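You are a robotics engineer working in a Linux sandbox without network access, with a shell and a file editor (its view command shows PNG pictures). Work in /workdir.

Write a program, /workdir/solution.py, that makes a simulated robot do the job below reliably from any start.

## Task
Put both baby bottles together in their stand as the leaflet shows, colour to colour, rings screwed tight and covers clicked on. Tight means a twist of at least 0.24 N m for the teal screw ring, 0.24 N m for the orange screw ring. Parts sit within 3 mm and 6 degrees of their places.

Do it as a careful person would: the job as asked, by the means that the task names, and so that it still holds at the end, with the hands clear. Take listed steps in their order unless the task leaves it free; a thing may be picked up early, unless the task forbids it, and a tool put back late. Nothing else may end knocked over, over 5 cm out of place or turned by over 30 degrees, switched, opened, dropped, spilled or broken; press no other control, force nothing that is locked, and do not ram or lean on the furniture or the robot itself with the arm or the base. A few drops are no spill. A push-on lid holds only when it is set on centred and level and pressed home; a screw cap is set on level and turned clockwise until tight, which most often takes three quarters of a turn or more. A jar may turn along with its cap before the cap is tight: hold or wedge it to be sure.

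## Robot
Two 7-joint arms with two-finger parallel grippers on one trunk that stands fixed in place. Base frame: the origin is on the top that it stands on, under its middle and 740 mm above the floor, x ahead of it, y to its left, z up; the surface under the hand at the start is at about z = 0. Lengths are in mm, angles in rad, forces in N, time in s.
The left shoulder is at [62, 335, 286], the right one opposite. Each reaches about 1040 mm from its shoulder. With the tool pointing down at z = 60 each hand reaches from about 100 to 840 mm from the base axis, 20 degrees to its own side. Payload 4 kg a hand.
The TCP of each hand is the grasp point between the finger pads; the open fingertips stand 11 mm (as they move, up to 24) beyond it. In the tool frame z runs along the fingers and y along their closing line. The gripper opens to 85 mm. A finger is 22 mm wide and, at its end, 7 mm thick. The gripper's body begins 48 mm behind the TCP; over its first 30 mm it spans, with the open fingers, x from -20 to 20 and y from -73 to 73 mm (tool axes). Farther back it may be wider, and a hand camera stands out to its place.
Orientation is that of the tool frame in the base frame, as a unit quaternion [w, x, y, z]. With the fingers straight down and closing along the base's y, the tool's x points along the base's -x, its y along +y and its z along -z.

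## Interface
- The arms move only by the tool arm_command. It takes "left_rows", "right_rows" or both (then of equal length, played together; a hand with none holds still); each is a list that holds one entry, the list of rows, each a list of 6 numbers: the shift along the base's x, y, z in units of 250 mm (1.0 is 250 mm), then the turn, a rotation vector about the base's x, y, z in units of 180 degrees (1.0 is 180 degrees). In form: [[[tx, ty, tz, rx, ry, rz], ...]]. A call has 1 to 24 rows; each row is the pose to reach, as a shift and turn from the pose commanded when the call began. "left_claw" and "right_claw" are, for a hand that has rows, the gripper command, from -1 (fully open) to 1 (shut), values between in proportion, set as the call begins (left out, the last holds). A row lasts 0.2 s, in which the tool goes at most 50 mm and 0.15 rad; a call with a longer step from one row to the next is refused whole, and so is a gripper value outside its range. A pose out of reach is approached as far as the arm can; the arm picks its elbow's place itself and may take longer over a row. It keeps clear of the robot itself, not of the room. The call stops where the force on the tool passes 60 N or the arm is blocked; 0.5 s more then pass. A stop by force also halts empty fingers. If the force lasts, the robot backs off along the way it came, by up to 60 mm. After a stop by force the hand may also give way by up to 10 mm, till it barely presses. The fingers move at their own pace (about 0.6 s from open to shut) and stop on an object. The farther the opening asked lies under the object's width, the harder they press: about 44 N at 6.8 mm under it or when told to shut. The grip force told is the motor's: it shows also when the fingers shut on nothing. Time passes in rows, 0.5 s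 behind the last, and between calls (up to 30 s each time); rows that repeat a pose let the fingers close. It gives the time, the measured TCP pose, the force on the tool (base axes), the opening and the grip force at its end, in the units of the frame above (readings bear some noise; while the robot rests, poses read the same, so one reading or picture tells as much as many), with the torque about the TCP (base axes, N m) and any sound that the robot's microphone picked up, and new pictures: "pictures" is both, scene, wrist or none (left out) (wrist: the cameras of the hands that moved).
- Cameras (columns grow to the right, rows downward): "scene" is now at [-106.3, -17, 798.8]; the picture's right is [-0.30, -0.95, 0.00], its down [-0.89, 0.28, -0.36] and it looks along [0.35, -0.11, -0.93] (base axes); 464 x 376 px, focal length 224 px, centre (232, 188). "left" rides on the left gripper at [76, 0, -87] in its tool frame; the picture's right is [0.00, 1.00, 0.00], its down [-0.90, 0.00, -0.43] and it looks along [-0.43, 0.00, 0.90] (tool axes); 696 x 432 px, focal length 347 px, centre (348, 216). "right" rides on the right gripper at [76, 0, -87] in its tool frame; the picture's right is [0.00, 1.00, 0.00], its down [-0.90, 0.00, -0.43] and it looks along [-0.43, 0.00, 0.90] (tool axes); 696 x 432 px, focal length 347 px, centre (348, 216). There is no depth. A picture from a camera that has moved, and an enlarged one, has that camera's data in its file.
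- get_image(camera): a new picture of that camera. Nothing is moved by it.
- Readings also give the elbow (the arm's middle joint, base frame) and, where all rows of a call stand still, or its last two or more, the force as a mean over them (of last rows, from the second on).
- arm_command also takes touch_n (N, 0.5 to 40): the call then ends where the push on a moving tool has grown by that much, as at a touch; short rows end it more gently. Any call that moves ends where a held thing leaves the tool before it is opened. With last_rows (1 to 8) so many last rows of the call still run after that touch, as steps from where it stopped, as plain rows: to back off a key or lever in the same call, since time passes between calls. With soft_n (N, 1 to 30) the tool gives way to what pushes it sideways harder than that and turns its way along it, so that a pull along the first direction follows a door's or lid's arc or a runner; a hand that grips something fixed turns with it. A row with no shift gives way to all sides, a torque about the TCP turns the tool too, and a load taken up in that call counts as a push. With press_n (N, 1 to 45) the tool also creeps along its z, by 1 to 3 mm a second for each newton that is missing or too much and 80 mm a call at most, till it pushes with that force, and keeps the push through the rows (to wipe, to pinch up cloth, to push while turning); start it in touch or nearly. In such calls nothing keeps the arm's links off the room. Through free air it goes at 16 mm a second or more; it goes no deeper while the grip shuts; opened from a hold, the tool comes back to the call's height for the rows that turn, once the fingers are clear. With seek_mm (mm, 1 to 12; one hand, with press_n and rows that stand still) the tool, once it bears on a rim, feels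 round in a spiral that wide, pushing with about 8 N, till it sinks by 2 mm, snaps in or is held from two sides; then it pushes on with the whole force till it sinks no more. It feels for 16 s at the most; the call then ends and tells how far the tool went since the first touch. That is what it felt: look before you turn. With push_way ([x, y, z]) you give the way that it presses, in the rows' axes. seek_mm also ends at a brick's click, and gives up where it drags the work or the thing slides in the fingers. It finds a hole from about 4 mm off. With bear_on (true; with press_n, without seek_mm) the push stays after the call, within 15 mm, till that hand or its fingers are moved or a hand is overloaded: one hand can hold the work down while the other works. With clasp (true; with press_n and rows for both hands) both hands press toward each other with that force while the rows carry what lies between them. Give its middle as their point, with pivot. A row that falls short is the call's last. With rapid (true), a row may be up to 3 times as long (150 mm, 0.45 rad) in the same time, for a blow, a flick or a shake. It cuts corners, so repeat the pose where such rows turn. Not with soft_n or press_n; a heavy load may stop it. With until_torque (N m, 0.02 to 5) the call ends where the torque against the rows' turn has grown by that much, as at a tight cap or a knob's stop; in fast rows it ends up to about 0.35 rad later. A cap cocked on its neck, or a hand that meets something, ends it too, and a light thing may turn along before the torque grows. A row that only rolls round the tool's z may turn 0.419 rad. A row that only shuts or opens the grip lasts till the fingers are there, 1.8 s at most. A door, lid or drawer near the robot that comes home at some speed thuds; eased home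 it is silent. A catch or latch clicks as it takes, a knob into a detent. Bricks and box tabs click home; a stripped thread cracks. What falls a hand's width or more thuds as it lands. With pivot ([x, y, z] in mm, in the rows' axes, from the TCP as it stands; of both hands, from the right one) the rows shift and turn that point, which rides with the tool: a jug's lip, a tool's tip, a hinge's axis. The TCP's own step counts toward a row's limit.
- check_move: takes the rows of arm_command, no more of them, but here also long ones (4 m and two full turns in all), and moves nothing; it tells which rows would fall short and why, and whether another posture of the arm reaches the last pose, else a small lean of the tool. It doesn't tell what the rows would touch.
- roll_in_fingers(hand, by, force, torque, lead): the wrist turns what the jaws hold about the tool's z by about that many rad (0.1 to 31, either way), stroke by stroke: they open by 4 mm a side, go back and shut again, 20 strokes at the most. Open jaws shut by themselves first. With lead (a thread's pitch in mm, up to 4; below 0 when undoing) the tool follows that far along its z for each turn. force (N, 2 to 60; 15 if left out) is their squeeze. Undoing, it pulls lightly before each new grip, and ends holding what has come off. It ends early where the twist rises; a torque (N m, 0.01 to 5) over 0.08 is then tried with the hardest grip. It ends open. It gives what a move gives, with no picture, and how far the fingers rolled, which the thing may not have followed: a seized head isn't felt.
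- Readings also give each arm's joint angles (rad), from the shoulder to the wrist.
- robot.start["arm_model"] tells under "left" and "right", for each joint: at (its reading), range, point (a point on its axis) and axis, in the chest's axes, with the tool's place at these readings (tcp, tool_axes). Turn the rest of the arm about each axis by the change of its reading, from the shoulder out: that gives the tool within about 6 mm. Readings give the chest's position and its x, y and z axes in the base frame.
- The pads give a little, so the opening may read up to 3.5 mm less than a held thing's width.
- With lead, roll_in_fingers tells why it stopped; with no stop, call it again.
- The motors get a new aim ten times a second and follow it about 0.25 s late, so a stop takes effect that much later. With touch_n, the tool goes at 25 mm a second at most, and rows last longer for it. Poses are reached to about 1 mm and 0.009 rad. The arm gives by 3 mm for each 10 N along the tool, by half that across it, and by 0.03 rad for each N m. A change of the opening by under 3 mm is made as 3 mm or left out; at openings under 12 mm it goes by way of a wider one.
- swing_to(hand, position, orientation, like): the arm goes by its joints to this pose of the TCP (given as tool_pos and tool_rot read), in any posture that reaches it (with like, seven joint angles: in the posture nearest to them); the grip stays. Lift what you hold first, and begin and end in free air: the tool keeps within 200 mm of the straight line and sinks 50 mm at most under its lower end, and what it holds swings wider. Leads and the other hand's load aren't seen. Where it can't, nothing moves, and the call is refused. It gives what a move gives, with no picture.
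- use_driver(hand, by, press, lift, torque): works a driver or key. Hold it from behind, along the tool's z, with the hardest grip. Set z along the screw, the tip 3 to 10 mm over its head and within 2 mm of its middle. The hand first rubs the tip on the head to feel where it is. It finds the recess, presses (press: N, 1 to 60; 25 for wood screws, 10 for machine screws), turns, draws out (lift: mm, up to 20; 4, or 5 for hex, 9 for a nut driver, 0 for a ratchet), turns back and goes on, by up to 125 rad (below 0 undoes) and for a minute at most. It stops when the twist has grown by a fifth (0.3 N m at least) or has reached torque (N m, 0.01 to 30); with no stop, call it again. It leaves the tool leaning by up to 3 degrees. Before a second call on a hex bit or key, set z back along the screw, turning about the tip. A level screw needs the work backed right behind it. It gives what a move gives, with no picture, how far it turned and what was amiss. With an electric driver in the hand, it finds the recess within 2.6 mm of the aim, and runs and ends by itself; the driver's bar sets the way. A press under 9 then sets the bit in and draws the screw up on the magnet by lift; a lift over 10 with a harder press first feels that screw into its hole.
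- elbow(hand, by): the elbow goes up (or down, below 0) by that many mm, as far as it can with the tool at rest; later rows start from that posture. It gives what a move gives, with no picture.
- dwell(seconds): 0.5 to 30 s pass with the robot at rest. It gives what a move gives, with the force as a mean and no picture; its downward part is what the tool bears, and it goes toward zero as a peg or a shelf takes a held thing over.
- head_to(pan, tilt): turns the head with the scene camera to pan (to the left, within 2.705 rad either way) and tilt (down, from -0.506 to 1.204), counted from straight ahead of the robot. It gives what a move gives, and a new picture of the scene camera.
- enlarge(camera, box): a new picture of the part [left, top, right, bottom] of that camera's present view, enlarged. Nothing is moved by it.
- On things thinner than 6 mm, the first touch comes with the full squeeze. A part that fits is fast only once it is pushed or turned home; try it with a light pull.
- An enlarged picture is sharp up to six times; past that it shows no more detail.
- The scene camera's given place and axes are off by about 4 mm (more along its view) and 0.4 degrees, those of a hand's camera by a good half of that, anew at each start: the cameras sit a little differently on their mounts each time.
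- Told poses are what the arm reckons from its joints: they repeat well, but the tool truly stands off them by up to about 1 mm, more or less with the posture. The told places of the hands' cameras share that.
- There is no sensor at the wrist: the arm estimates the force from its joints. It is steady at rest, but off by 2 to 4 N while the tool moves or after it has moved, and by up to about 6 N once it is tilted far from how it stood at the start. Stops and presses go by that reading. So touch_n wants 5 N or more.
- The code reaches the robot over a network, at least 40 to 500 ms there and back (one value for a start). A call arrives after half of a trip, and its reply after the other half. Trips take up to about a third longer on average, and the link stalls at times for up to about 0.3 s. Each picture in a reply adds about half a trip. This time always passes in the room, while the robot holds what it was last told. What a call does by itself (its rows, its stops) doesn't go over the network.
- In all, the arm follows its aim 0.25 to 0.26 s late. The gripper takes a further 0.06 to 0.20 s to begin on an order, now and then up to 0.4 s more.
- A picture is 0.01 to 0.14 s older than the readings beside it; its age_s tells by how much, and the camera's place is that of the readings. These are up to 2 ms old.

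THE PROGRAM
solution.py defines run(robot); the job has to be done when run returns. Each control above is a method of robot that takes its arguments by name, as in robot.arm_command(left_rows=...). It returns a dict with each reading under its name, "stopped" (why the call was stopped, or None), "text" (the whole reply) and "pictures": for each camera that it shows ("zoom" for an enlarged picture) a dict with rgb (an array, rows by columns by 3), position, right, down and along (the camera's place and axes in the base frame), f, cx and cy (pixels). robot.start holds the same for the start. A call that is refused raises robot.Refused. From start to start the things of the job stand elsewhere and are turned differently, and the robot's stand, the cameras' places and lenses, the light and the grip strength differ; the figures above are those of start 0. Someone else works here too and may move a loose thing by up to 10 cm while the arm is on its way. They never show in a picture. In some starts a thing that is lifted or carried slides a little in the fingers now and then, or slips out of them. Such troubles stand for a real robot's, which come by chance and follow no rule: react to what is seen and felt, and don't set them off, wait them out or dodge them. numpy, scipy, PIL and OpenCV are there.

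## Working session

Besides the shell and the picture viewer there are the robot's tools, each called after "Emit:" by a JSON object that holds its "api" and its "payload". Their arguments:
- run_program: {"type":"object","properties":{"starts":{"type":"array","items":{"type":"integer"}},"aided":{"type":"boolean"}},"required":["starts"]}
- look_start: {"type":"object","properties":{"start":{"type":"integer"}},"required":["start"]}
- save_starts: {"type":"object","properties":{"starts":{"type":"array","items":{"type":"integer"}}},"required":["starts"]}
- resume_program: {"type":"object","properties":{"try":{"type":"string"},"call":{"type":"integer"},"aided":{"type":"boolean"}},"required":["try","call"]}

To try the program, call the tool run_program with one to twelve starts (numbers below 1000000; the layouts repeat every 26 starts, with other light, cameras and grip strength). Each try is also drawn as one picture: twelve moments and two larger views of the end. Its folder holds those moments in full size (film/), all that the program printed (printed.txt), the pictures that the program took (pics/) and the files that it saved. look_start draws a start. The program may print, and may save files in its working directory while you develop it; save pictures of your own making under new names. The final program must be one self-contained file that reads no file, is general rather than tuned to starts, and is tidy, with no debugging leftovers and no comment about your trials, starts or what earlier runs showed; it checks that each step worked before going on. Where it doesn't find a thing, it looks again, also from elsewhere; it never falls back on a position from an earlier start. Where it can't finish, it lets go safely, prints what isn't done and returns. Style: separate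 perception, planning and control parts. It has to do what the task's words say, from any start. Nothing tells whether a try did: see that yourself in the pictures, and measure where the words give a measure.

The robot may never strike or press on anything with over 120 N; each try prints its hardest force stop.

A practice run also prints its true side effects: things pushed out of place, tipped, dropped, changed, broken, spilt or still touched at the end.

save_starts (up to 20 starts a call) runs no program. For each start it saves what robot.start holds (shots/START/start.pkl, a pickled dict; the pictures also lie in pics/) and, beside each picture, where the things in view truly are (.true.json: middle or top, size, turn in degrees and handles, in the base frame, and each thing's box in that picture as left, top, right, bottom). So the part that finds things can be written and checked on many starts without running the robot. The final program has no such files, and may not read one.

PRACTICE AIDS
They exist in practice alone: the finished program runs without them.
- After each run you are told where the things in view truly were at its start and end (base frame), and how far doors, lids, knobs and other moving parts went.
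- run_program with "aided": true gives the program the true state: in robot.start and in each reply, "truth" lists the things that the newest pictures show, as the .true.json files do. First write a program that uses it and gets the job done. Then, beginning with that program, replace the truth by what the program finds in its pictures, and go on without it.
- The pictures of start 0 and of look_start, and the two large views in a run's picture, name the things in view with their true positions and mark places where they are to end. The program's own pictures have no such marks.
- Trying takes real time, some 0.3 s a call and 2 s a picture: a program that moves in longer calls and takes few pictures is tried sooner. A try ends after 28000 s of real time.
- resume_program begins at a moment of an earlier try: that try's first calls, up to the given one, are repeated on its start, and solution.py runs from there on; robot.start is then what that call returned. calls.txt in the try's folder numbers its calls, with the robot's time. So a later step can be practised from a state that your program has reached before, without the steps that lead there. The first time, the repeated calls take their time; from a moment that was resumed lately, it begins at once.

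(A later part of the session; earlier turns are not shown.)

Emit:
{"api": "run_program", "payload": {"starts": [112,113,116,117,118,119,121,122,126,127,128,129], "aided": true}}

```text
start 112: the program ran to its end; ended at 801 s after 422 calls; force stops 0; side effects: none; picture: runs/033_start112/film.png
truly, at the start (base frame, mm): bottle stand middle [537.0, 125.0, 17.0], turned 17.0 degrees; teal star bottle middle [695.0, 9.0, 53.0], turned -133.0 degrees; vent tube middle [982.0, 25.0, 12.0], turned -164.0 degrees; bottle teat middle [820.0, -127.0, 18.0], turned -142.0 degrees; orange star bottle middle [387.0, 175.0, 53.0], turned 114.0 degrees; vent tube middle [251.0, 175.0, 12.0], turned 123.0 degrees; bottle teat middle [378.0, -36.0, 18.0], turned 48.0 degrees; teal screw ring middle [484.0, -65.0, 10.0], turned 5.0 degrees; teal bottle cover middle [692.0, 127.0, 24.0], turned 108.0 degrees; orange screw ring middle [273.0, -38.0, 10.0], turned -154.0 degrees; orange bottle cover middle [288.0, 49.0, 24.0], turned -64.0 degrees; bottle leaflet middle [492.0, -283.0, 133.0], turned -171.0 degrees; tube holder middle [140.0, 25.0, 33.0], turned 90.0 degrees
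truly, at the end (base frame, mm): bottle stand middle [537.0, 125.0, 17.0], turned 17.0 degrees; teal star bottle middle [493.0, 110.0, 61.0], turned -99.0 degrees; bottle teat middle [150.0, -151.0, 18.0], turned 75.0 degrees; orange star bottle middle [584.0, 139.0, 61.0], turned 50.0 degrees; vent tube middle [493.0, 110.0, 75.0], turned 103.0 degrees; bottle teat middle [435.0, 41.0, 11.0], turned -177.0 degrees; teal screw ring middle [484.0, -65.0, 10.0], turned 5.0 degrees; teal bottle cover middle [692.0, 127.0, 24.0], turned 108.0 degrees; orange screw ring middle [293.0, -19.0, 10.0], turned -150.0 degrees; orange bottle cover middle [250.0, 72.0, 25.0], turned 55.0 degrees; bottle leaflet middle [492.0, -283.0, 133.0], turned -171.0 degrees; tube holder middle [140.0, 25.0, 33.0], turned 90.0 degrees
Not done: cap

start 113: the program ran to its end; ended at 801 s after 381 calls; force stops 0; side effects: none; picture: runs/033_start113/film.png
truly, at the start (base frame, mm): bottle stand middle [651.0, -25.0, 17.0], turned 173.0 degrees; teal star bottle middle [871.0, 36.0, 53.0], turned -136.0 degrees; vent tube middle [627.0, 174.0, 12.0], turned -7.0 degrees; bottle teat middle [694.0, 109.0, 18.0], turned -52.0 degrees; orange star bottle middle [488.0, -80.0, 53.0], turned -136.0 degrees; vent tube middle [303.0, -56.0, 12.0], turned 78.0 degrees; bottle teat middle [225.0, -141.0, 18.0], turned -113.0 degrees; teal screw ring middle [749.0, 261.0, 10.0], turned 5.0 degrees; teal bottle cover middle [786.0, 150.0, 24.0], turned 118.0 degrees; orange screw ring middle [338.0, 18.0, 10.0], turned -92.0 degrees; orange bottle cover middle [486.0, 114.0, 24.0], turned -120.0 degrees; bottle leaflet middle [704.0, -252.0, 133.0], turned -175.0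 degrees; tube holder middle [240.0, 25.0, 33.0], turned 90.0 degrees
truly, at the end (base frame, mm): bottle stand middle [651.0, -25.0, 17.0], turned 173.0 degrees; teal star bottle middle [699.0, -32.0, 61.0], turned -178.0 degrees; vent tube middle [700.0, -32.0, 75.0], turned 48.0 degrees; bottle teat middle [300.0, 230.0, 11.0], turned 32.0 degrees; orange star bottle middle [603.0, -20.0, 61.0], turned -102.0 degrees; vent tube middle [249.0, -42.0, 12.0], turned 82.0 degrees; bottle teat middle [419.0, -30.0, 18.0], turned -52.0 degrees; teal screw ring middle [760.0, 93.0, 10.0], turned -17.0 degrees; teal bottle cover middle [786.0, 150.0, 24.0], turned 118.0 degrees; orange screw ring middle [327.0, -200.0, 25.0], turned 42.0 degrees; orange bottle cover middle [486.0, 114.0, 24.0], turned -120.0 degrees; tube holder middle [960.0, 25.0, 33.0], turned 90.0 degrees; bottle leaflet middle [704.0, -252.0, 133.0], turned -175.0 degrees
Not done: cap

start 116: the program ran to its end; ended at 802 s after 362 calls; force stops 0; side effects: none; picture: runs/033_start116/film.png
truly, at the start (base frame, mm): bottle stand middle [515.0, -186.0, 17.0], turned 151.0 degrees; teal star bottle middle [396.0, -47.0, 53.0], turned -44.0 degrees; vent tube middle [314.0, -120.0, 12.0], turned -177.0 degrees; bottle teat middle [499.0, 37.0, 18.0], turned 63.0 degrees; orange star bottle middle [723.0, -265.0, 53.0], turned -169.0 degrees; vent tube middle [926.0, -132.0, 12.0], turned 0.0 degrees; bottle teat middle [656.0, -79.0, 18.0], turned -165.0 degrees; teal screw ring middle [338.0, -264.0, 10.0], turned 120.0 degrees; teal bottle cover middle [361.0, 48.0, 24.0], turned -22.0 degrees; orange screw ring middle [755.0, -111.0, 10.0], turned 172.0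 degrees; orange bottle cover middle [629.0, 37.0, 24.0], turned 107.0 degrees; bottle leaflet middle [662.0, 253.0, 133.0], turned -9.0 degrees; tube holder middle [240.0, -25.0, 33.0], turned -90.0 degrees
truly, at the end (base frame, mm): bottle stand middle [515.0, -186.0, 17.0], turned 151.0 degrees; teal star bottle middle [558.0, -210.0, 61.0], turned -49.0 degrees; vent tube middle [558.0, -210.0, 75.0], turned -20.0 degrees; orange star bottle middle [474.0, -162.0, 61.0], turned -165.0 degrees; vent tube middle [926.0, -132.0, 12.0], turned 0.0 degrees; bottle teat middle [302.0, 181.0, 18.0], turned -172.0 degrees; teal screw ring middle [299.0, -150.0, 25.0], turned 157.0 degrees; teal bottle cover middle [361.0, 48.0, 24.0], turned -22.0 degrees; orange bottle cover middle [181.0, -218.0, 26.0], turned 117.0 degrees; tube holder middle [240.0, -25.0, 33.0], turned -90.0 degrees
Not done: cap

start 117: the program ran to its end; ended at 802 s after 434 calls; force stops 0; side effects: fb teat teal is still touched; picture: runs/033_start117/film.png
truly, at the start (base frame, mm): bottle stand middle [689.0, 188.0, 17.0], turned 172.0 degrees; teal star bottle middle [528.0, 57.0, 53.0], turned -34.0 degrees; vent tube middle [602.0, 40.0, 12.0], turned -180.0 degrees; bottle teat middle [703.0, 3.0, 18.0], turned -168.0 degrees; orange star bottle middle [415.0, 41.0, 53.0], turned 115.0 degrees; vent tube middle [272.0, -133.0, 12.0], turned -172.0 degrees; bottle teat middle [262.0, 114.0, 18.0], turned 22.0 degrees; teal screw ring middle [789.0, -25.0, 10.0], turned -72.0 degrees; teal bottle cover middle [622.0, -53.0, 24.0], turned 133.0 degrees; orange screw ring middle [370.0, 239.0, 10.0], turned -123.0 degrees; orange bottle cover middle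 [124.0, 103.0, 24.0], turned -69.0 degrees; tube holder middle [240.0, 25.0, 33.0], turned 90.0 degrees; bottle leaflet middle [584.0, -291.0, 133.0], turned -173.0 degrees
truly, at the end (base frame, mm): bottle stand middle [689.0, 188.0, 17.0], turned 172.0 degrees; teal star bottle middle [737.0, 180.0, 61.0], turned -49.0 degrees; vent tube middle [602.0, 40.0, 12.0], turned -180.0 degrees; bottle teat middle [450.0, -90.0, 129.0], turned 178.0 degrees; orange star bottle middle [641.0, 195.0, 61.0], turned 113.0 degrees; vent tube middle [641.0, 194.0, 75.0], turned 170.0 degrees; bottle teat middle [262.0, 114.0, 18.0], turned 22.0 degrees; teal screw ring middle [391.0, 30.0, 10.0], turned -145.0 degrees; teal bottle cover middle [212.0, 241.0, 24.0], turned 7.0 degrees; orange screw ring middle [421.0, 180.0, 10.0], turned 179.0 degrees; orange bottle cover middle [124.0, 103.0, 24.0], turned -69.0 degrees; bottle leaflet middle [584.0, -291.0, 133.0], turned -173.0 degrees; tube holder middle [240.0, 25.0, 33.0], turned 90.0 degrees
Not done: cap

start 118: the program ran to its end; ended at 804 s after 376 calls; force stops 0; side effects: none; picture: runs/033_start118/film.png
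truly, at the start (base frame, mm): bottle stand middle [591.0, -121.0, 17.0], turned -96.0 degrees; teal star bottle middle [459.0, 72.0, 53.0], turned -12.0 degrees; vent tube middle [306.0, 108.0, 12.0], turned 23.0 degrees; bottle teat middle [340.0, -151.0, 18.0], turned -61.0 degrees; orange star bottle middle [655.0, 130.0, 53.0], turned -106.0 degrees; vent tube middle [635.0, -281.0, 12.0], turned 21.0 degrees; bottle teat middle [684.0, -110.0, 18.0], turned -23.0 degrees; teal screw ring middle [369.0, -44.0, 10.0], turned 90.0 degrees; teal bottle cover middle [469.0, -228.0, 24.0], turned 26.0 degrees; orange screw ring middle [819.0, -185.0, 10.0], turned 54.0 degrees; orange bottle cover middle [744.0, 66.0, 24.0], turned 81.0 degrees; bottle leaflet middle [584.0, 292.0, 133.0], turned -3.0 degrees; tube holder middle [240.0, -25.0, 33.0], turned -90.0 degrees
truly, at the end (base frame, mm): bottle stand middle [590.0, -121.0, 17.0], turned -97.0 degrees; teal star bottle middle [596.0, -72.0, 61.0], turned -47.0 degrees; vent tube middle [589.0, -20.0, 12.0], turned -78.0 degrees; bottle teat middle [340.0, -151.0, 18.0], turned -61.0 degrees; orange star bottle middle [584.0, -170.0, 61.0], turned -164.0 degrees; vent tube middle [596.0, -72.0, 75.0], turned 43.0 degrees; bottle teat middle [684.0, -110.0, 18.0], turned -23.0 degrees; teal screw ring middle [369.0, -44.0, 10.0], turned 90.0 degrees; teal bottle cover middle [671.0, -215.0, 27.0], turned 63.0 degrees; orange screw ring middle [303.0, 89.0, 25.0], turned 126.0 degrees; orange bottle cover middle [452.0, 89.0, 25.0], turned -43.0 degrees; tube holder middle [240.0, -25.0, 33.0], turned -90.0 degrees
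Not done: cap

start 119: the program ran to its end; ended at 801 s after 344 calls; force stops 0; side effects: fb teat orange is still touched; picture: runs/033_start119/film.png
truly, at the start (base frame, mm): bottle stand middle [196.0, 142.0, 17.0], turned 50.0 degrees; teal star bottle middle [430.0, -158.0, 53.0], turned -109.0 degrees; vent tube middle [412.0, 245.0, 12.0], turned 180.0 degrees; bottle teat middle [356.0, 211.0, 18.0], turned 93.0 degrees; orange star bottle middle [262.0, -50.0, 53.0], turned -156.0 degrees; vent tube middle [120.0, -196.0, 12.0], turned 38.0 degrees; bottle teat middle [302.0, -263.0, 18.0], turned -17.0 degrees; teal screw ring middle [260.0, -144.0, 10.0], turned 36.0 degrees; teal bottle cover middle [429.0, 125.0, 24.0], turned -134.0 degrees; orange screw ring middle [409.0, -478.0, 10.0], turned 122.0 degrees; orange bottle cover middle [426.0, -283.0, 24.0], turned -136.0 degrees; bottle leaflet middle [623.0, -61.0, 133.0], turned -83.0 degrees; tube holder middle [325.0, 310.0, 33.0], turned 180.0 degrees; tube holder middle [325.0, -410.0, 33.0], turned 180.0 degrees
truly, at the end (base frame, mm): bottle stand middle [196.0, 142.0, 17.0], turned 50.0 degrees; teal star bottle middle [164.0, 105.0, 61.0], turned -103.0 degrees; vent tube middle [227.0, 179.0, 75.0], turned 168.0 degrees; bottle teat middle [277.0, -20.0, 11.0], turned 41.0 degrees; orange star bottle middle [227.0, 178.0, 61.0], turned -130.0 degrees; vent tube middle [120.0, -196.0, 12.0], turned 38.0 degrees; bottle teat middle [421.0, 120.0, 18.0], turned -108.0 degrees; teal screw ring middle [260.0, -144.0, 10.0], turned 36.0 degrees; teal bottle cover middle [421.0, -150.0, 24.0], turned 150.0 degrees; orange screw ring middle [409.0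, -478.0, 10.0], turned 122.0 degrees; orange bottle cover middle [361.0, 4.0, 26.0], turned 152.0 degrees; tube holder middle [325.0, 310.0, 33.0], turned 180.0 degrees; bottle leaflet middle [623.0, -61.0, 133.0], turned -83.0 degrees
Not done: cap

start 121: the program ran to its end; ended at 807 s after 350 calls; force stops 0; side effects: none; picture: runs/033_start121/film.png
truly, at the start (base frame, mm): bottle stand middle [579.0, -212.0, 17.0], turned -94.0 degrees; teal star bottle middle [318.0, -60.0, 53.0], turned -172.0 degrees; vent tube middle [354.0, 63.0, 12.0], turned -68.0 degrees; bottle teat middle [99.0, -171.0, 18.0], turned -35.0 degrees; orange star bottle middle [552.0, -55.0, 53.0], turned -46.0 degrees; vent tube middle [767.0, -247.0, 12.0], turned -104.0 degrees; bottle teat middle [467.0, 9.0, 18.0], turned 83.0 degrees; teal screw ring middle [469.0, -178.0, 10.0], turned -31.0 degrees; teal bottle cover middle [574.0, 47.0, 24.0], turned 124.0 degrees; orange screw ring middle [709.0, -46.0, 10.0], turned -4.0 degrees; orange bottle cover middle [688.0, 54.0, 24.0], turned -140.0 degrees; bottle leaflet middle [521.0, 251.0, 133.0], turned -7.0 degrees; tube holder middle [190.0, -25.0, 33.0], turned -90.0 degrees
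truly, at the end (base frame, mm): bottle stand middle [579.0, -212.0, 17.0], turned -94.0 degrees; teal star bottle middle [581.0, -165.0, 61.0], turned -145.0 degrees; vent tube middle [354.0, 63.0, 12.0], turned -68.0 degrees; bottle teat middle [99.0, -171.0, 18.0], turned -35.0 degrees; orange star bottle middle [576.0, -260.0, 61.0], turned -155.0 degrees; vent tube middle [767.0, -247.0, 12.0], turned -104.0 degrees; bottle teat middle [464.0, 8.0, 18.0], turned 84.0 degrees; teal screw ring middle [332.0, -91.0, 10.0], turned 176.0 degrees; teal bottle cover middle [508.0, -17.0, 25.0], turned -162.0 degrees; orange screw ring middle [709.0, -46.0, 10.0], turned -4.0 degrees; orange bottle cover middle [688.0, 54.0, 24.0], turned -140.0 degrees; tube holder middle [190.0, -25.0, 33.0], turned -90.0 degrees; bottle leaflet middle [521.0, 251.0, 133.0], turned -7.0 degrees
Not done: cap

start 122: the program ran to its end; ended at 800 s after 416 calls; force stops 0; side effects: fb ring orange is still touched; picture: runs/033_start122/film.png
truly, at the start (base frame, mm): bottle stand middle [523.0, -114.0, 17.0], turned -178.0 degrees; teal star bottle middle [375.0, -255.0, 53.0], turned -169.0 degrees; vent tube middle [461.0, 70.0, 12.0], turned 6.0 degrees; bottle teat middle [302.0, -13.0, 18.0], turned 24.0 degrees; orange star bottle middle [373.0, -125.0, 53.0], turned -108.0 degrees; vent tube middle [646.0, -260.0, 12.0], turned 51.0 degrees; bottle teat middle [691.0, -161.0, 18.0], turned -110.0 degrees; teal screw ring middle [256.0, -108.0, 10.0], turned -27.0 degrees; teal bottle cover middle [550.0, 11.0, 24.0], turned -163.0 degrees; orange screw ring middle [776.0, -66.0, 10.0], turned 50.0 degrees; orange bottle cover middle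 [812.0, 66.0, 24.0], turned 57.0 degrees; bottle leaflet middle [573.0, 278.0, 133.0], turned 1.0 degrees; tube holder middle [190.0, -25.0, 33.0], turned -90.0 degrees
truly, at the end (base frame, mm): bottle stand middle [523.0, -114.0, 17.0], turned -178.0 degrees; teal star bottle middle [571.0, -112.0, 61.0], turned -117.0 degrees; vent tube middle [461.0, 70.0, 12.0], turned 6.0 degrees; bottle teat middle [330.0, -1.0, 18.0], turned 24.0 degrees; orange star bottle middle [474.0, -117.0, 61.0], turned -154.0 degrees; vent tube middle [646.0, -260.0, 12.0], turned 51.0 degrees; bottle teat middle [564.0, -38.0, 11.0], turned -117.0 degrees; teal screw ring middle [302.0, -151.0, 10.0], turned 63.0 degrees; teal bottle cover middle [550.0, 11.0, 24.0], turned -163.0 degrees; orange screw ring middle [777.0, -65.0, 120.0], turned 50.0 degrees; orange bottle cover middle [812.0, 66.0, 24.0], turned 57.0 degrees; tube holder middle [910.0, -25.0, 33.0], turned -90.0 degrees; bottle leaflet middle [573.0, 278.0, 133.0], turned 1.0 degrees
Not done: cap

start 126: the program ran to its end; ended at 801 s after 362 calls; force stops 0; side effects: fb ring orange is still touched; picture: runs/033_start126/film.png
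truly, at the start (base frame, mm): bottle stand middle [567.0, 38.0, 17.0], turned 27.0 degrees; teal star bottle middle [122.0, -111.0, 53.0], turned -132.0 degrees; vent tube middle [208.0, -151.0, 12.0], turned 4.0 degrees; bottle teat middle [372.0, -66.0, 18.0], turned 69.0 degrees; orange star bottle middle [529.0, -216.0, 53.0], turned -118.0 degrees; vent tube middle [679.0, -182.0, 12.0], turned 113.0 degrees; bottle teat middle [951.0, -36.0, 18.0], turned -73.0 degrees; teal screw ring middle [379.0, 60.0, 10.0], turned -144.0 degrees; teal bottle cover middle [260.0, -17.0, 24.0], turned -14.0 degrees; orange screw ring middle [757.0, -72.0, 10.0], turned -42.0 degrees; orange bottle cover middle [606.0, -86.0, 24.0], turned -90.0 degrees; bottle leaflet middle [454.0, 269.0, 133.0], turned -1.0 degrees; tube holder middle [860.0, -25.0, 33.0], turned -90.0 degrees
truly, at the end (base frame, mm): bottle stand middle [567.0, 38.0, 17.0], turned 27.0 degrees; teal star bottle middle [524.0, 15.0, 61.0], turned -77.0 degrees; vent tube middle [524.0, 15.0, 75.0], turned -99.0 degrees; bottle teat middle [404.0, -40.0, 11.0], turned 14.0 degrees; orange star bottle middle [611.0, 59.0, 61.0], turned -73.0 degrees; vent tube middle [679.0, -182.0, 12.0], turned 113.0 degrees; bottle teat middle [329.0, 91.0, 18.0], turned 25.0 degrees; teal screw ring middle [359.0, -211.0, 10.0], turned -176.0 degrees; teal bottle cover middle [260.0, -17.0, 24.0], turned -14.0 degrees; orange screw ring middle [674.0, 8.0, 187.0], turned -39.0 degrees; orange bottle cover middle [606.0, -86.0, 24.0], turned -90.0 degrees; tube holder middle [860.0, -25.0, 33.0], turned -90.0 degrees; bottle leaflet middle [454.0, 269.0, 133.0], turned -1.0 degrees
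Not done: cap

start 127: the program ran to its end; ended at 802 s after 370 calls; force stops 0; side effects: none; picture: runs/033_start127/film.png
truly, at the start (base frame, mm): bottle stand middle [269.0, -101.0, 17.0], turned -71.0 degrees; teal star bottle middle [414.0, -104.0, 53.0], turned -156.0 degrees; vent tube middle [432.0, 16.0, 12.0], turned 169.0 degrees; bottle teat middle [161.0, -157.0, 18.0], turned 80.0 degrees; orange star bottle middle [162.0, -335.0, 53.0], turned 53.0 degrees; bottle teat middle [219.0, -249.0, 18.0], turned 122.0 degrees; teal screw ring middle [94.0, -113.0, 10.0], turned -5.0 degrees; teal bottle cover middle [404.0, 261.0, 24.0], turned -71.0 degrees; orange screw ring middle [468.0, -203.0, 10.0], turned 40.0 degrees; orange bottle cover middle [424.0, -315.0, 24.0], turned 17.0 degrees; tube holder middle [325.0, -510.0, 33.0], turned -180.0 degrees; bottle leaflet middle [639.0, -200.0, 133.0], turned -90.0 degrees; tube holder middle [325.0, 210.0, 33.0], turned -180.0 degrees
truly, at the end (base frame, mm): bottle stand middle [269.0, -101.0, 17.0], turned -71.0 degrees; teal star bottle middle [255.0, -56.0, 61.0], turned -116.0 degrees; vent tube middle [331.0, -163.0, 12.0], turned -18.0 degrees; bottle teat middle [90.0, -203.0, 11.0], turned 141.0 degrees; orange star bottle middle [283.0, -147.0, 61.0], turned 100.0 degrees; vent tube middle [284.0, -147.0, 75.0], turned -4.0 degrees; teal screw ring middle [115.0, -87.0, 10.0], turned 154.0 degrees; teal bottle cover middle [404.0, 261.0, 24.0], turned -71.0 degrees; orange screw ring middle [468.0, -203.0, 10.0], turned 40.0 degrees; orange bottle cover middle [424.0, -315.0, 24.0], turned 17.0 degrees; tube holder middle [325.0, 210.0, 33.0],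 turned -180.0 degrees
Not done: cap

start 128: the program ran to its end; ended at 802 s after 343 calls; force stops 0; side effects: none; picture: runs/033_start128/film.png
truly, at the start (base frame, mm): bottle stand middle [481.0, 165.0, 17.0], turned 128.0 degrees; teal star bottle middle [340.0, 62.0, 53.0], turned 14.0 degrees; vent tube middle [710.0, 35.0, 12.0], turned -69.0 degrees; bottle teat middle [662.0, 149.0, 18.0], turned -151.0 degrees; orange star bottle middle [439.0, -1.0, 53.0], turned 3.0 degrees; vent tube middle [132.0, 122.0, 12.0], turned -91.0 degrees; bottle teat middle [193.0, 207.0, 18.0], turned 180.0 degrees; teal screw ring middle [589.0, -39.0, 10.0], turned -5.0 degrees; teal bottle cover middle [782.0, 259.0, 24.0], turned 72.0 degrees; orange screw ring middle [321.0, 213.0, 10.0], turned 179.0 degrees; orange bottle cover middle [249.0, 26.0, 24.0], turned 180.0 degrees; bottle leaflet middle [584.0, -251.0, 133.0], turned 177.0 degrees; tube holder middle [140.0, 25.0, 33.0], turned 90.0 degrees
truly, at the end (base frame, mm): bottle stand middle [481.0, 165.0, 17.0], turned 128.0 degrees; teal star bottle middle [511.0, 126.0, 61.0], turned 41.0 degrees; orange star bottle middle [452.0, 203.0, 61.0], turned 161.0 degrees; vent tube middle [132.0, 122.0, 12.0], turned -91.0 degrees; bottle teat middle [192.0, 209.0, 18.0], turned -178.0 degrees; teal screw ring middle [589.0, -39.0, 10.0], turned -5.0 degrees; orange screw ring middle [321.0, 213.0, 10.0], turned 179.0 degrees; orange bottle cover middle [182.0, 206.0, 25.0], turned -166.0 degrees; tube holder middle [140.0, 25.0, 33.0], turned 90.0 degrees
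Not done: cap

start 129: the program ran to its end; ended at 801 s after 378 calls; force stops 0; side effects: none; picture: runs/033_start129/film.png
truly, at the start (base frame, mm): bottle stand middle [243.0, -33.0, 17.0], turned 90.0 degrees; teal star bottle middle [487.0, 464.0, 53.0], turned -162.0 degrees; vent tube middle [205.0, 255.0, 12.0], turned 27.0 degrees; bottle teat middle [276.0, 101.0, 18.0], turned -64.0 degrees; orange star bottle middle [165.0, -393.0, 53.0], turned 151.0 degrees; vent tube middle [333.0, -184.0, 12.0], turned -32.0 degrees; bottle teat middle [439.0, -237.0, 18.0], turned -91.0 degrees; teal screw ring middle [330.0, 213.0, 10.0], turned -109.0 degrees; teal bottle cover middle [419.0, 301.0, 24.0], turned 39.0 degrees; orange screw ring middle [167.0, -174.0, 10.0], turned 3.0 degrees; orange bottle cover middle [384.0, -33.0, 24.0], turned -170.0 degrees; bottle leaflet middle [596.0, 104.0, 133.0], turned -92.0 degrees; tube holder middle [325.0, -310.0, 33.0], turned 180.0 degrees; tube holder middle [325.0, 410.0, 33.0], turned 180.0 degrees
truly, at the end (base frame, mm): bottle stand middle [243.0, -33.0, 17.0], turned 90.0 degrees; teal star bottle middle [243.0, -82.0, 61.0], turned 31.0 degrees; vent tube middle [205.0, 255.0, 12.0], turned 27.0 degrees; bottle teat middle [68.0, -152.0, 11.0], turned -25.0 degrees; orange star bottle middle [243.0, 16.0, 61.0], turned -147.0 degrees; vent tube middle [333.0, -184.0, 12.0], turned -32.0 degrees; bottle teat middle [480.0, -240.0, 11.0], turned -113.0 degrees; teal screw ring middle [277.0, 62.0, 25.0], turned 84.0 degrees; teal bottle cover middle [419.0, 301.0, 24.0], turned 39.0 degrees; orange screw ring middle [167.0, -174.0, 10.0], turned 3.0 degrees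; orange bottle cover middle [384.0, -33.0, 24.0], turned -170.0 degrees; tube holder middle [325.0, -310.0, 33.0], turned 180.0 degrees
Not done: cap
```

```bash
cd /workdir && ls runs | tail -30 && wc src/*.py
```

```text
031_start110
031_start111
031_start113
031_start115
031_start124
031_start125
032_start113
032_start114
032_start117
032_start118
032_start119
032_start120
032_start121
032_start122
032_start123
032_start126
032_start127
032_start128
033_start112
033_start113
033_start116
033_start117
033_start118
033_start119
033_start121
033_start122
033_start126
033_start127
033_start128
033_start129
   105    437   3424 src/a_geometry.py
   206   1469  10282 src/b_shapes.py
   634   4474  36539 src/c_perception.py
   625   4535  35975 src/d_planning.py
   145    703   6516 src/e_control.py
   510   2527  24952 src/f_job.py
  2225  14145 117688 total
```

```bash
cd /workdir && cat dev/sum.sh dev/log.sh dev/build.sh dev/build_drops.sh && sh dev/sum.sh 033 110 20
```

```text
# usage: sum.sh BATCH : troubles of each run
for d in /workdir/runs/$1_*; do echo "== ${d##*/} $(grep -c 'is in place' $d/log.txt) steps, $(tail -1 $d/calls.txt | cut -d' ' -f2) s, twist $(grep -o 'twist of [0-9.]*' $d/log.txt | cut -c10- | tr '\n' ' ') $(tail -1 $d/log.txt | cut -c1-30)"; grep -E "^[0-9]+ s:|CRASH|Error|INJECT|RESULT" $d/log.txt | grep -v -E "is in place|took a twist" | cut -c1-${2:-110} | head -${3:-8}; done
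# usage: log.sh RUN [pattern] [width]: compact log
grep -v "cand " /workdir/runs/$1/log.txt | grep -E "${2:-^[0-9]|^  \[|^[A-Z]}" | sed 's/np.float64//g' | cut -c1-${3:-220}
cd /workdir; cat src/[a-f]_*.py dev/debug.py > solution.py; python -m pyflakes solution.py 2>/dev/null; python -c "import solution"
# usage: build_drops.sh SEED "kinds" CAP PBOTTLE
cd /workdir; (cat src/[a-f]_*.py dev/debug.py; echo "SEED,NDROP,KINDS,CAP,PBOTTLE=$1,0,'$2'.split(),$3,$4"; cat dev/inject.py dev/drops.py) > solution.py; python3 -m pyflakes solution.py 2>/dev/null; python3 -c "import solution"
== 033_start112 3 steps, 800.7 s, twist  Not done: cap
INJECT plan {}
INJECT drop orange bottle at [445. 164. 261.] tilt 0.6 [125]
129 s: the orange bottle slipped out of the left hand
240 s: the orange bottle has slipped in or out of the left hand
INJECT drop teat at [469.  63. 209.] tilt 0.2 [347]
351 s: the teat slipped out of the left hand
RESULT teat err [-0.  0.  0.] tilt 1 belief 0 [400]
INJECT drop orange cover at [540. 115. 227.] tilt 0.3 [469]
472 s: the orange cover slipped out of the right hand
RESULT orange cover err [-1.  0.  0.] tilt 7 belief 0 [586]
INJECT drop vent at [450.  89. 268.] tilt 0.3 [661]
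664 s: the vent slipped out of the left hand
INJECT drop orange ring at [274. -38. 132.] tilt 0.2 [773]
777 s: the orange ring slipped out of the left hand
== 033_start113 3 steps, 800.9 s, twist  Not done: cap
INJECT plan {}
INJECT drop teat at [692.  80. 163.] tilt 0.1 [190]
194 s: the teat slipped out of the right hand
RESULT teat err [ 0. -0.  1.] tilt 2 belief 0 [290]
INJECT drop orange ring at [381.  -3. 147.] tilt 0.2 [345]
349 s: the orange ring slipped out of the left hand
RESULT orange ring err [-0.  1. -2.] tilt 2 belief 0 [496]
INJECT drop vent at [351. -66. 171.] tilt 1.6 [577]
581 s: the vent slipped out of the right hand
INJECT drop teat at [331. 150. 138.] tilt 0.3 [683]
686 s: the teat slipped out of the right hand
RESULT teat err [-1. -0.  0.] tilt 0 belief 0 [739]
INJECT drop teal ring at [727.  87. 204.] tilt 0.2 [799]
== 033_start116 3 steps, 801.8 s, twist  Not done: cap
INJECT plan {}
INJECT drop teat at [541. -63. 181.] tilt 0.6 [192]
197 s: the teat slipped out of the right hand
RESULT teat err [1. 0. 1.] tilt 1 belief 0 [250]
INJECT drop orange cover at [ 499. -141.  240.] tilt 0.2 [321]
326 s: the orange cover slipped out of the left hand
RESULT orange cover err [ 1. -0.  3.] tilt 3 belief 0 [471]
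INJECT drop vent at [314. -68. 174.] tilt 1.2 [574]
578 s: the vent slipped out of the right hand
INJECT drop teal ring at [ 504. -218.  230.] tilt 0.2 [692]
696 s: the teal ring slipped out of the left hand
== 033_start117 3 steps, 802.0 s, twist  Not done: cap
INJECT plan {}
INJECT drop teal ring at [785. -26. 134.] tilt 0.2 [156]
159 s: the teal ring slipped out of the left hand
RESULT teal ring err [-1.  1. -0.] tilt 1 belief 0 [226]
INJECT drop teat at [715.  82. 186.] tilt 0.0 [294]
297 s: the teat slipped out of the left hand
RESULT teat err [-1.  1.  0.] tilt 2 belief 0 [348]
INJECT drop teal cover at [694.  87. 208.] tilt 0.4 [413]
416 s: the teal cover slipped out of the left hand
RESULT teal cover err [ 0.  1. -0.] tilt 0 belief 0 [463]
INJECT drop orange ring at [572. 177. 214.] tilt 0.2 [554]
557 s: the orange ring slipped out of the left hand
RESULT orange ring err [ 1.  0. -0.] tilt 0 belief 0 [590]
593 s: the orange ring slipped out of the left hand
RESULT orange ring err [-0.  0. -0.] tilt 0 belief 0 [642]
INJECT drop vent at [266. -86. 173.] tilt 1.5 [703]
706 s: the vent slipped out of the right hand
== 033_start118 3 steps, 803.8 s, twist  Not done: cap
INJECT plan {}
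INJECT drop orange cover at [666. -64. 222.] tilt 0.2 [165]
169 s: the orange cover slipped out of the right hand
RESULT orange cover err [ 1.  1. -1.] tilt 8 belief 0 [265]
265 s: no place to set the orange cover down
265 s: no place to set the orange cover down
265 s: no place to set the orange cover down
265 s: no place to set the orange cover down
RESULT orange cover err [ 0. -0.  4.] tilt 2 belief 0 [374]
INJECT drop vent at [609. -26. 289.] tilt 1.1 [463]
466 s: the vent slipped out of the right hand
INJECT drop orange ring at [ 737. -185.  194.] tilt 0.2 [556]
561 s: the orange ring slipped out of the right hand
RESULT orange ring err [0. 1. 1.] tilt 4 belief 0 [706]
INJECT drop teal cover at [ 469. -228.  133.] tilt 0.4 [792]
795 s: the teal cover slipped out of the right hand
== 033_start119 3 steps, 800.3 s, twist  Not done: cap
INJECT plan {}
INJECT drop orange cover at [320.  80. 208.] tilt 0.3 [216]
220 s: the orange cover slipped out of the right hand
RESULT orange cover err [1. 0. 0.] tilt 0 belief 0 [355]
INJECT drop vent at [413. 293. 173.] tilt 1.2 [453]
457 s: the vent slipped out of the left hand
INJECT drop teal cover at [384. 135. 158.] tilt 0.5 [580]
583 s: the teal cover slipped out of the right hand
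RESULT teal cover err [ 1. -1.  0.] tilt 1 belief 0 [649]
INJECT drop teat at [215. 148. 217.] tilt 0.2 [728]
732 s: the teat slipped out of the right hand
RESULT teat err [ 0. -2.  0.] tilt 2 belief 0 [792]
== 033_start121 2 steps, 806.8 s, twist  Not done: cap
INJECT plan {}
INJECT drop teal bottle at [ 549. -127.  251.] tilt 0.2 [119]
123 s: the teal bottle slipped out of the right hand
INJECT drop teal ring at [ 467. -178.  134.] tilt 0.2 [324]
327 s: the teal ring slipped out of the left hand
RESULT teal ring err [ 1. -2.  0.] tilt 2 belief 0 [649]
INJECT drop teal cover at [595. -32. 184.] tilt 0.3 [719]
722 s: the teal cover slipped out of the right hand
767 s: the teal cover slipped out of the right hand
== 033_start122 2 steps, 800.4 s, twist  Not done: cap
INJECT plan {}
INJECT drop orange bottle at [ 453. -113.  231.] tilt 0.2 [131]
134 s: the orange bottle slipped out of the right hand
199 s: the orange bottle has slipped in or out of the right hand
218 s: the right hand fell short by 12 mm
473 s: the teat slipped out of the right hand
INJECT drop teat at [ 590. -116.  225.] tilt 0.0 [510]
514 s: the teat slipped out of the right hand
RESULT teat err [-0. -1. -1.] tilt 1 belief 0 [563]
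INJECT drop teal ring at [ 255. -108.  134.] tilt 0.2 [615]
618 s: the teal ring slipped out of the left hand
RESULT teal ring err [ 1. -1. -0.] tilt 3 belief 0 [740]
== 033_start126 3 steps, 801.3 s, twist  Not done: cap
INJECT plan {}
INJECT drop teat at [518.   8. 231.] tilt 0.2 [199]
204 s: the teat slipped out of the left hand
RESULT teat err [-0. -0. -0.] tilt 1 belief 0 [289]
INJECT drop teal ring at [453.  29. 183.] tilt 0.0 [361]
365 s: the teal ring slipped out of the left hand
RESULT teal ring err [-1. -2. -1.] tilt 0 belief 0 [408]
INJECT drop teat at [413. -78. 147.] tilt 0.2 [474]
477 s: the teat slipped out of the right hand
RESULT teat err [ 1.  1. -1.] tilt 1 belief 0 [550]
INJECT drop vent at [429. -28. 226.] tilt 0.4 [639]
642 s: the vent slipped out of the left hand
== 033_start127 3 steps, 801.6 s, twist  Not done: cap
INJECT plan {}
238 s: the left hand fell short by 5 mm
240 s: the left hand fell short by 55 mm
244 s: the orange bottle slipped out of the left hand
INJECT drop vent at [ 403. -199.  288.] tilt 0.4 [370]
374 s: the vent slipped out of the left hand
533 s: the vent slipped out of the right hand
INJECT drop teat at [232. -87. 212.] tilt 0.2 [654]
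658 s: the teat slipped out of the left hand
RESULT teat err [-0.  1. -0.] tilt 1 belief 0 [699]
INJECT drop teal ring at [ 157. -102.  176.] tilt 0.2 [780]
783 s: the teal ring slipped out of the left hand
== 033_start128 2 steps, 801.4 s, twist  Not done: cap
INJECT plan {}
INJECT drop orange bottle at [440. 167. 229.] tilt 0.2 [135]
138 s: the orange bottle slipped out of the left hand
INJECT drop orange cover at [271.  40. 135.] tilt 0.2 [480]
484 s: the orange cover slipped out of the left hand
694 s: no free path for the left arm
== 033_start129 2 steps, 801.3 s, twist  Not done: cap
INJECT plan {}
INJECT drop orange bottle at [ 170. -388.  225.] tilt 0.0 [149]
154 s: the orange bottle slipped out of the left hand
204 s: no free path for the right arm
INJECT drop teat at [ 440. -236.  137.] tilt 0.2 [493]
496 s: the teat slipped out of the left hand
RESULT teat err [ 1.  1. -2.] tilt 0 belief 0 [564]
INJECT drop teat at [213.   6. 213.] tilt 0.2 [634]
638 s: the teat slipped out of the right hand
RESULT teat err [ 0. -0. -2.] tilt 1 belief 0 [713]
INJECT drop teal ring at [240. -52. 254.] tilt 0.2 [796]
800 s: the teal ring slipped out of the right hand
```

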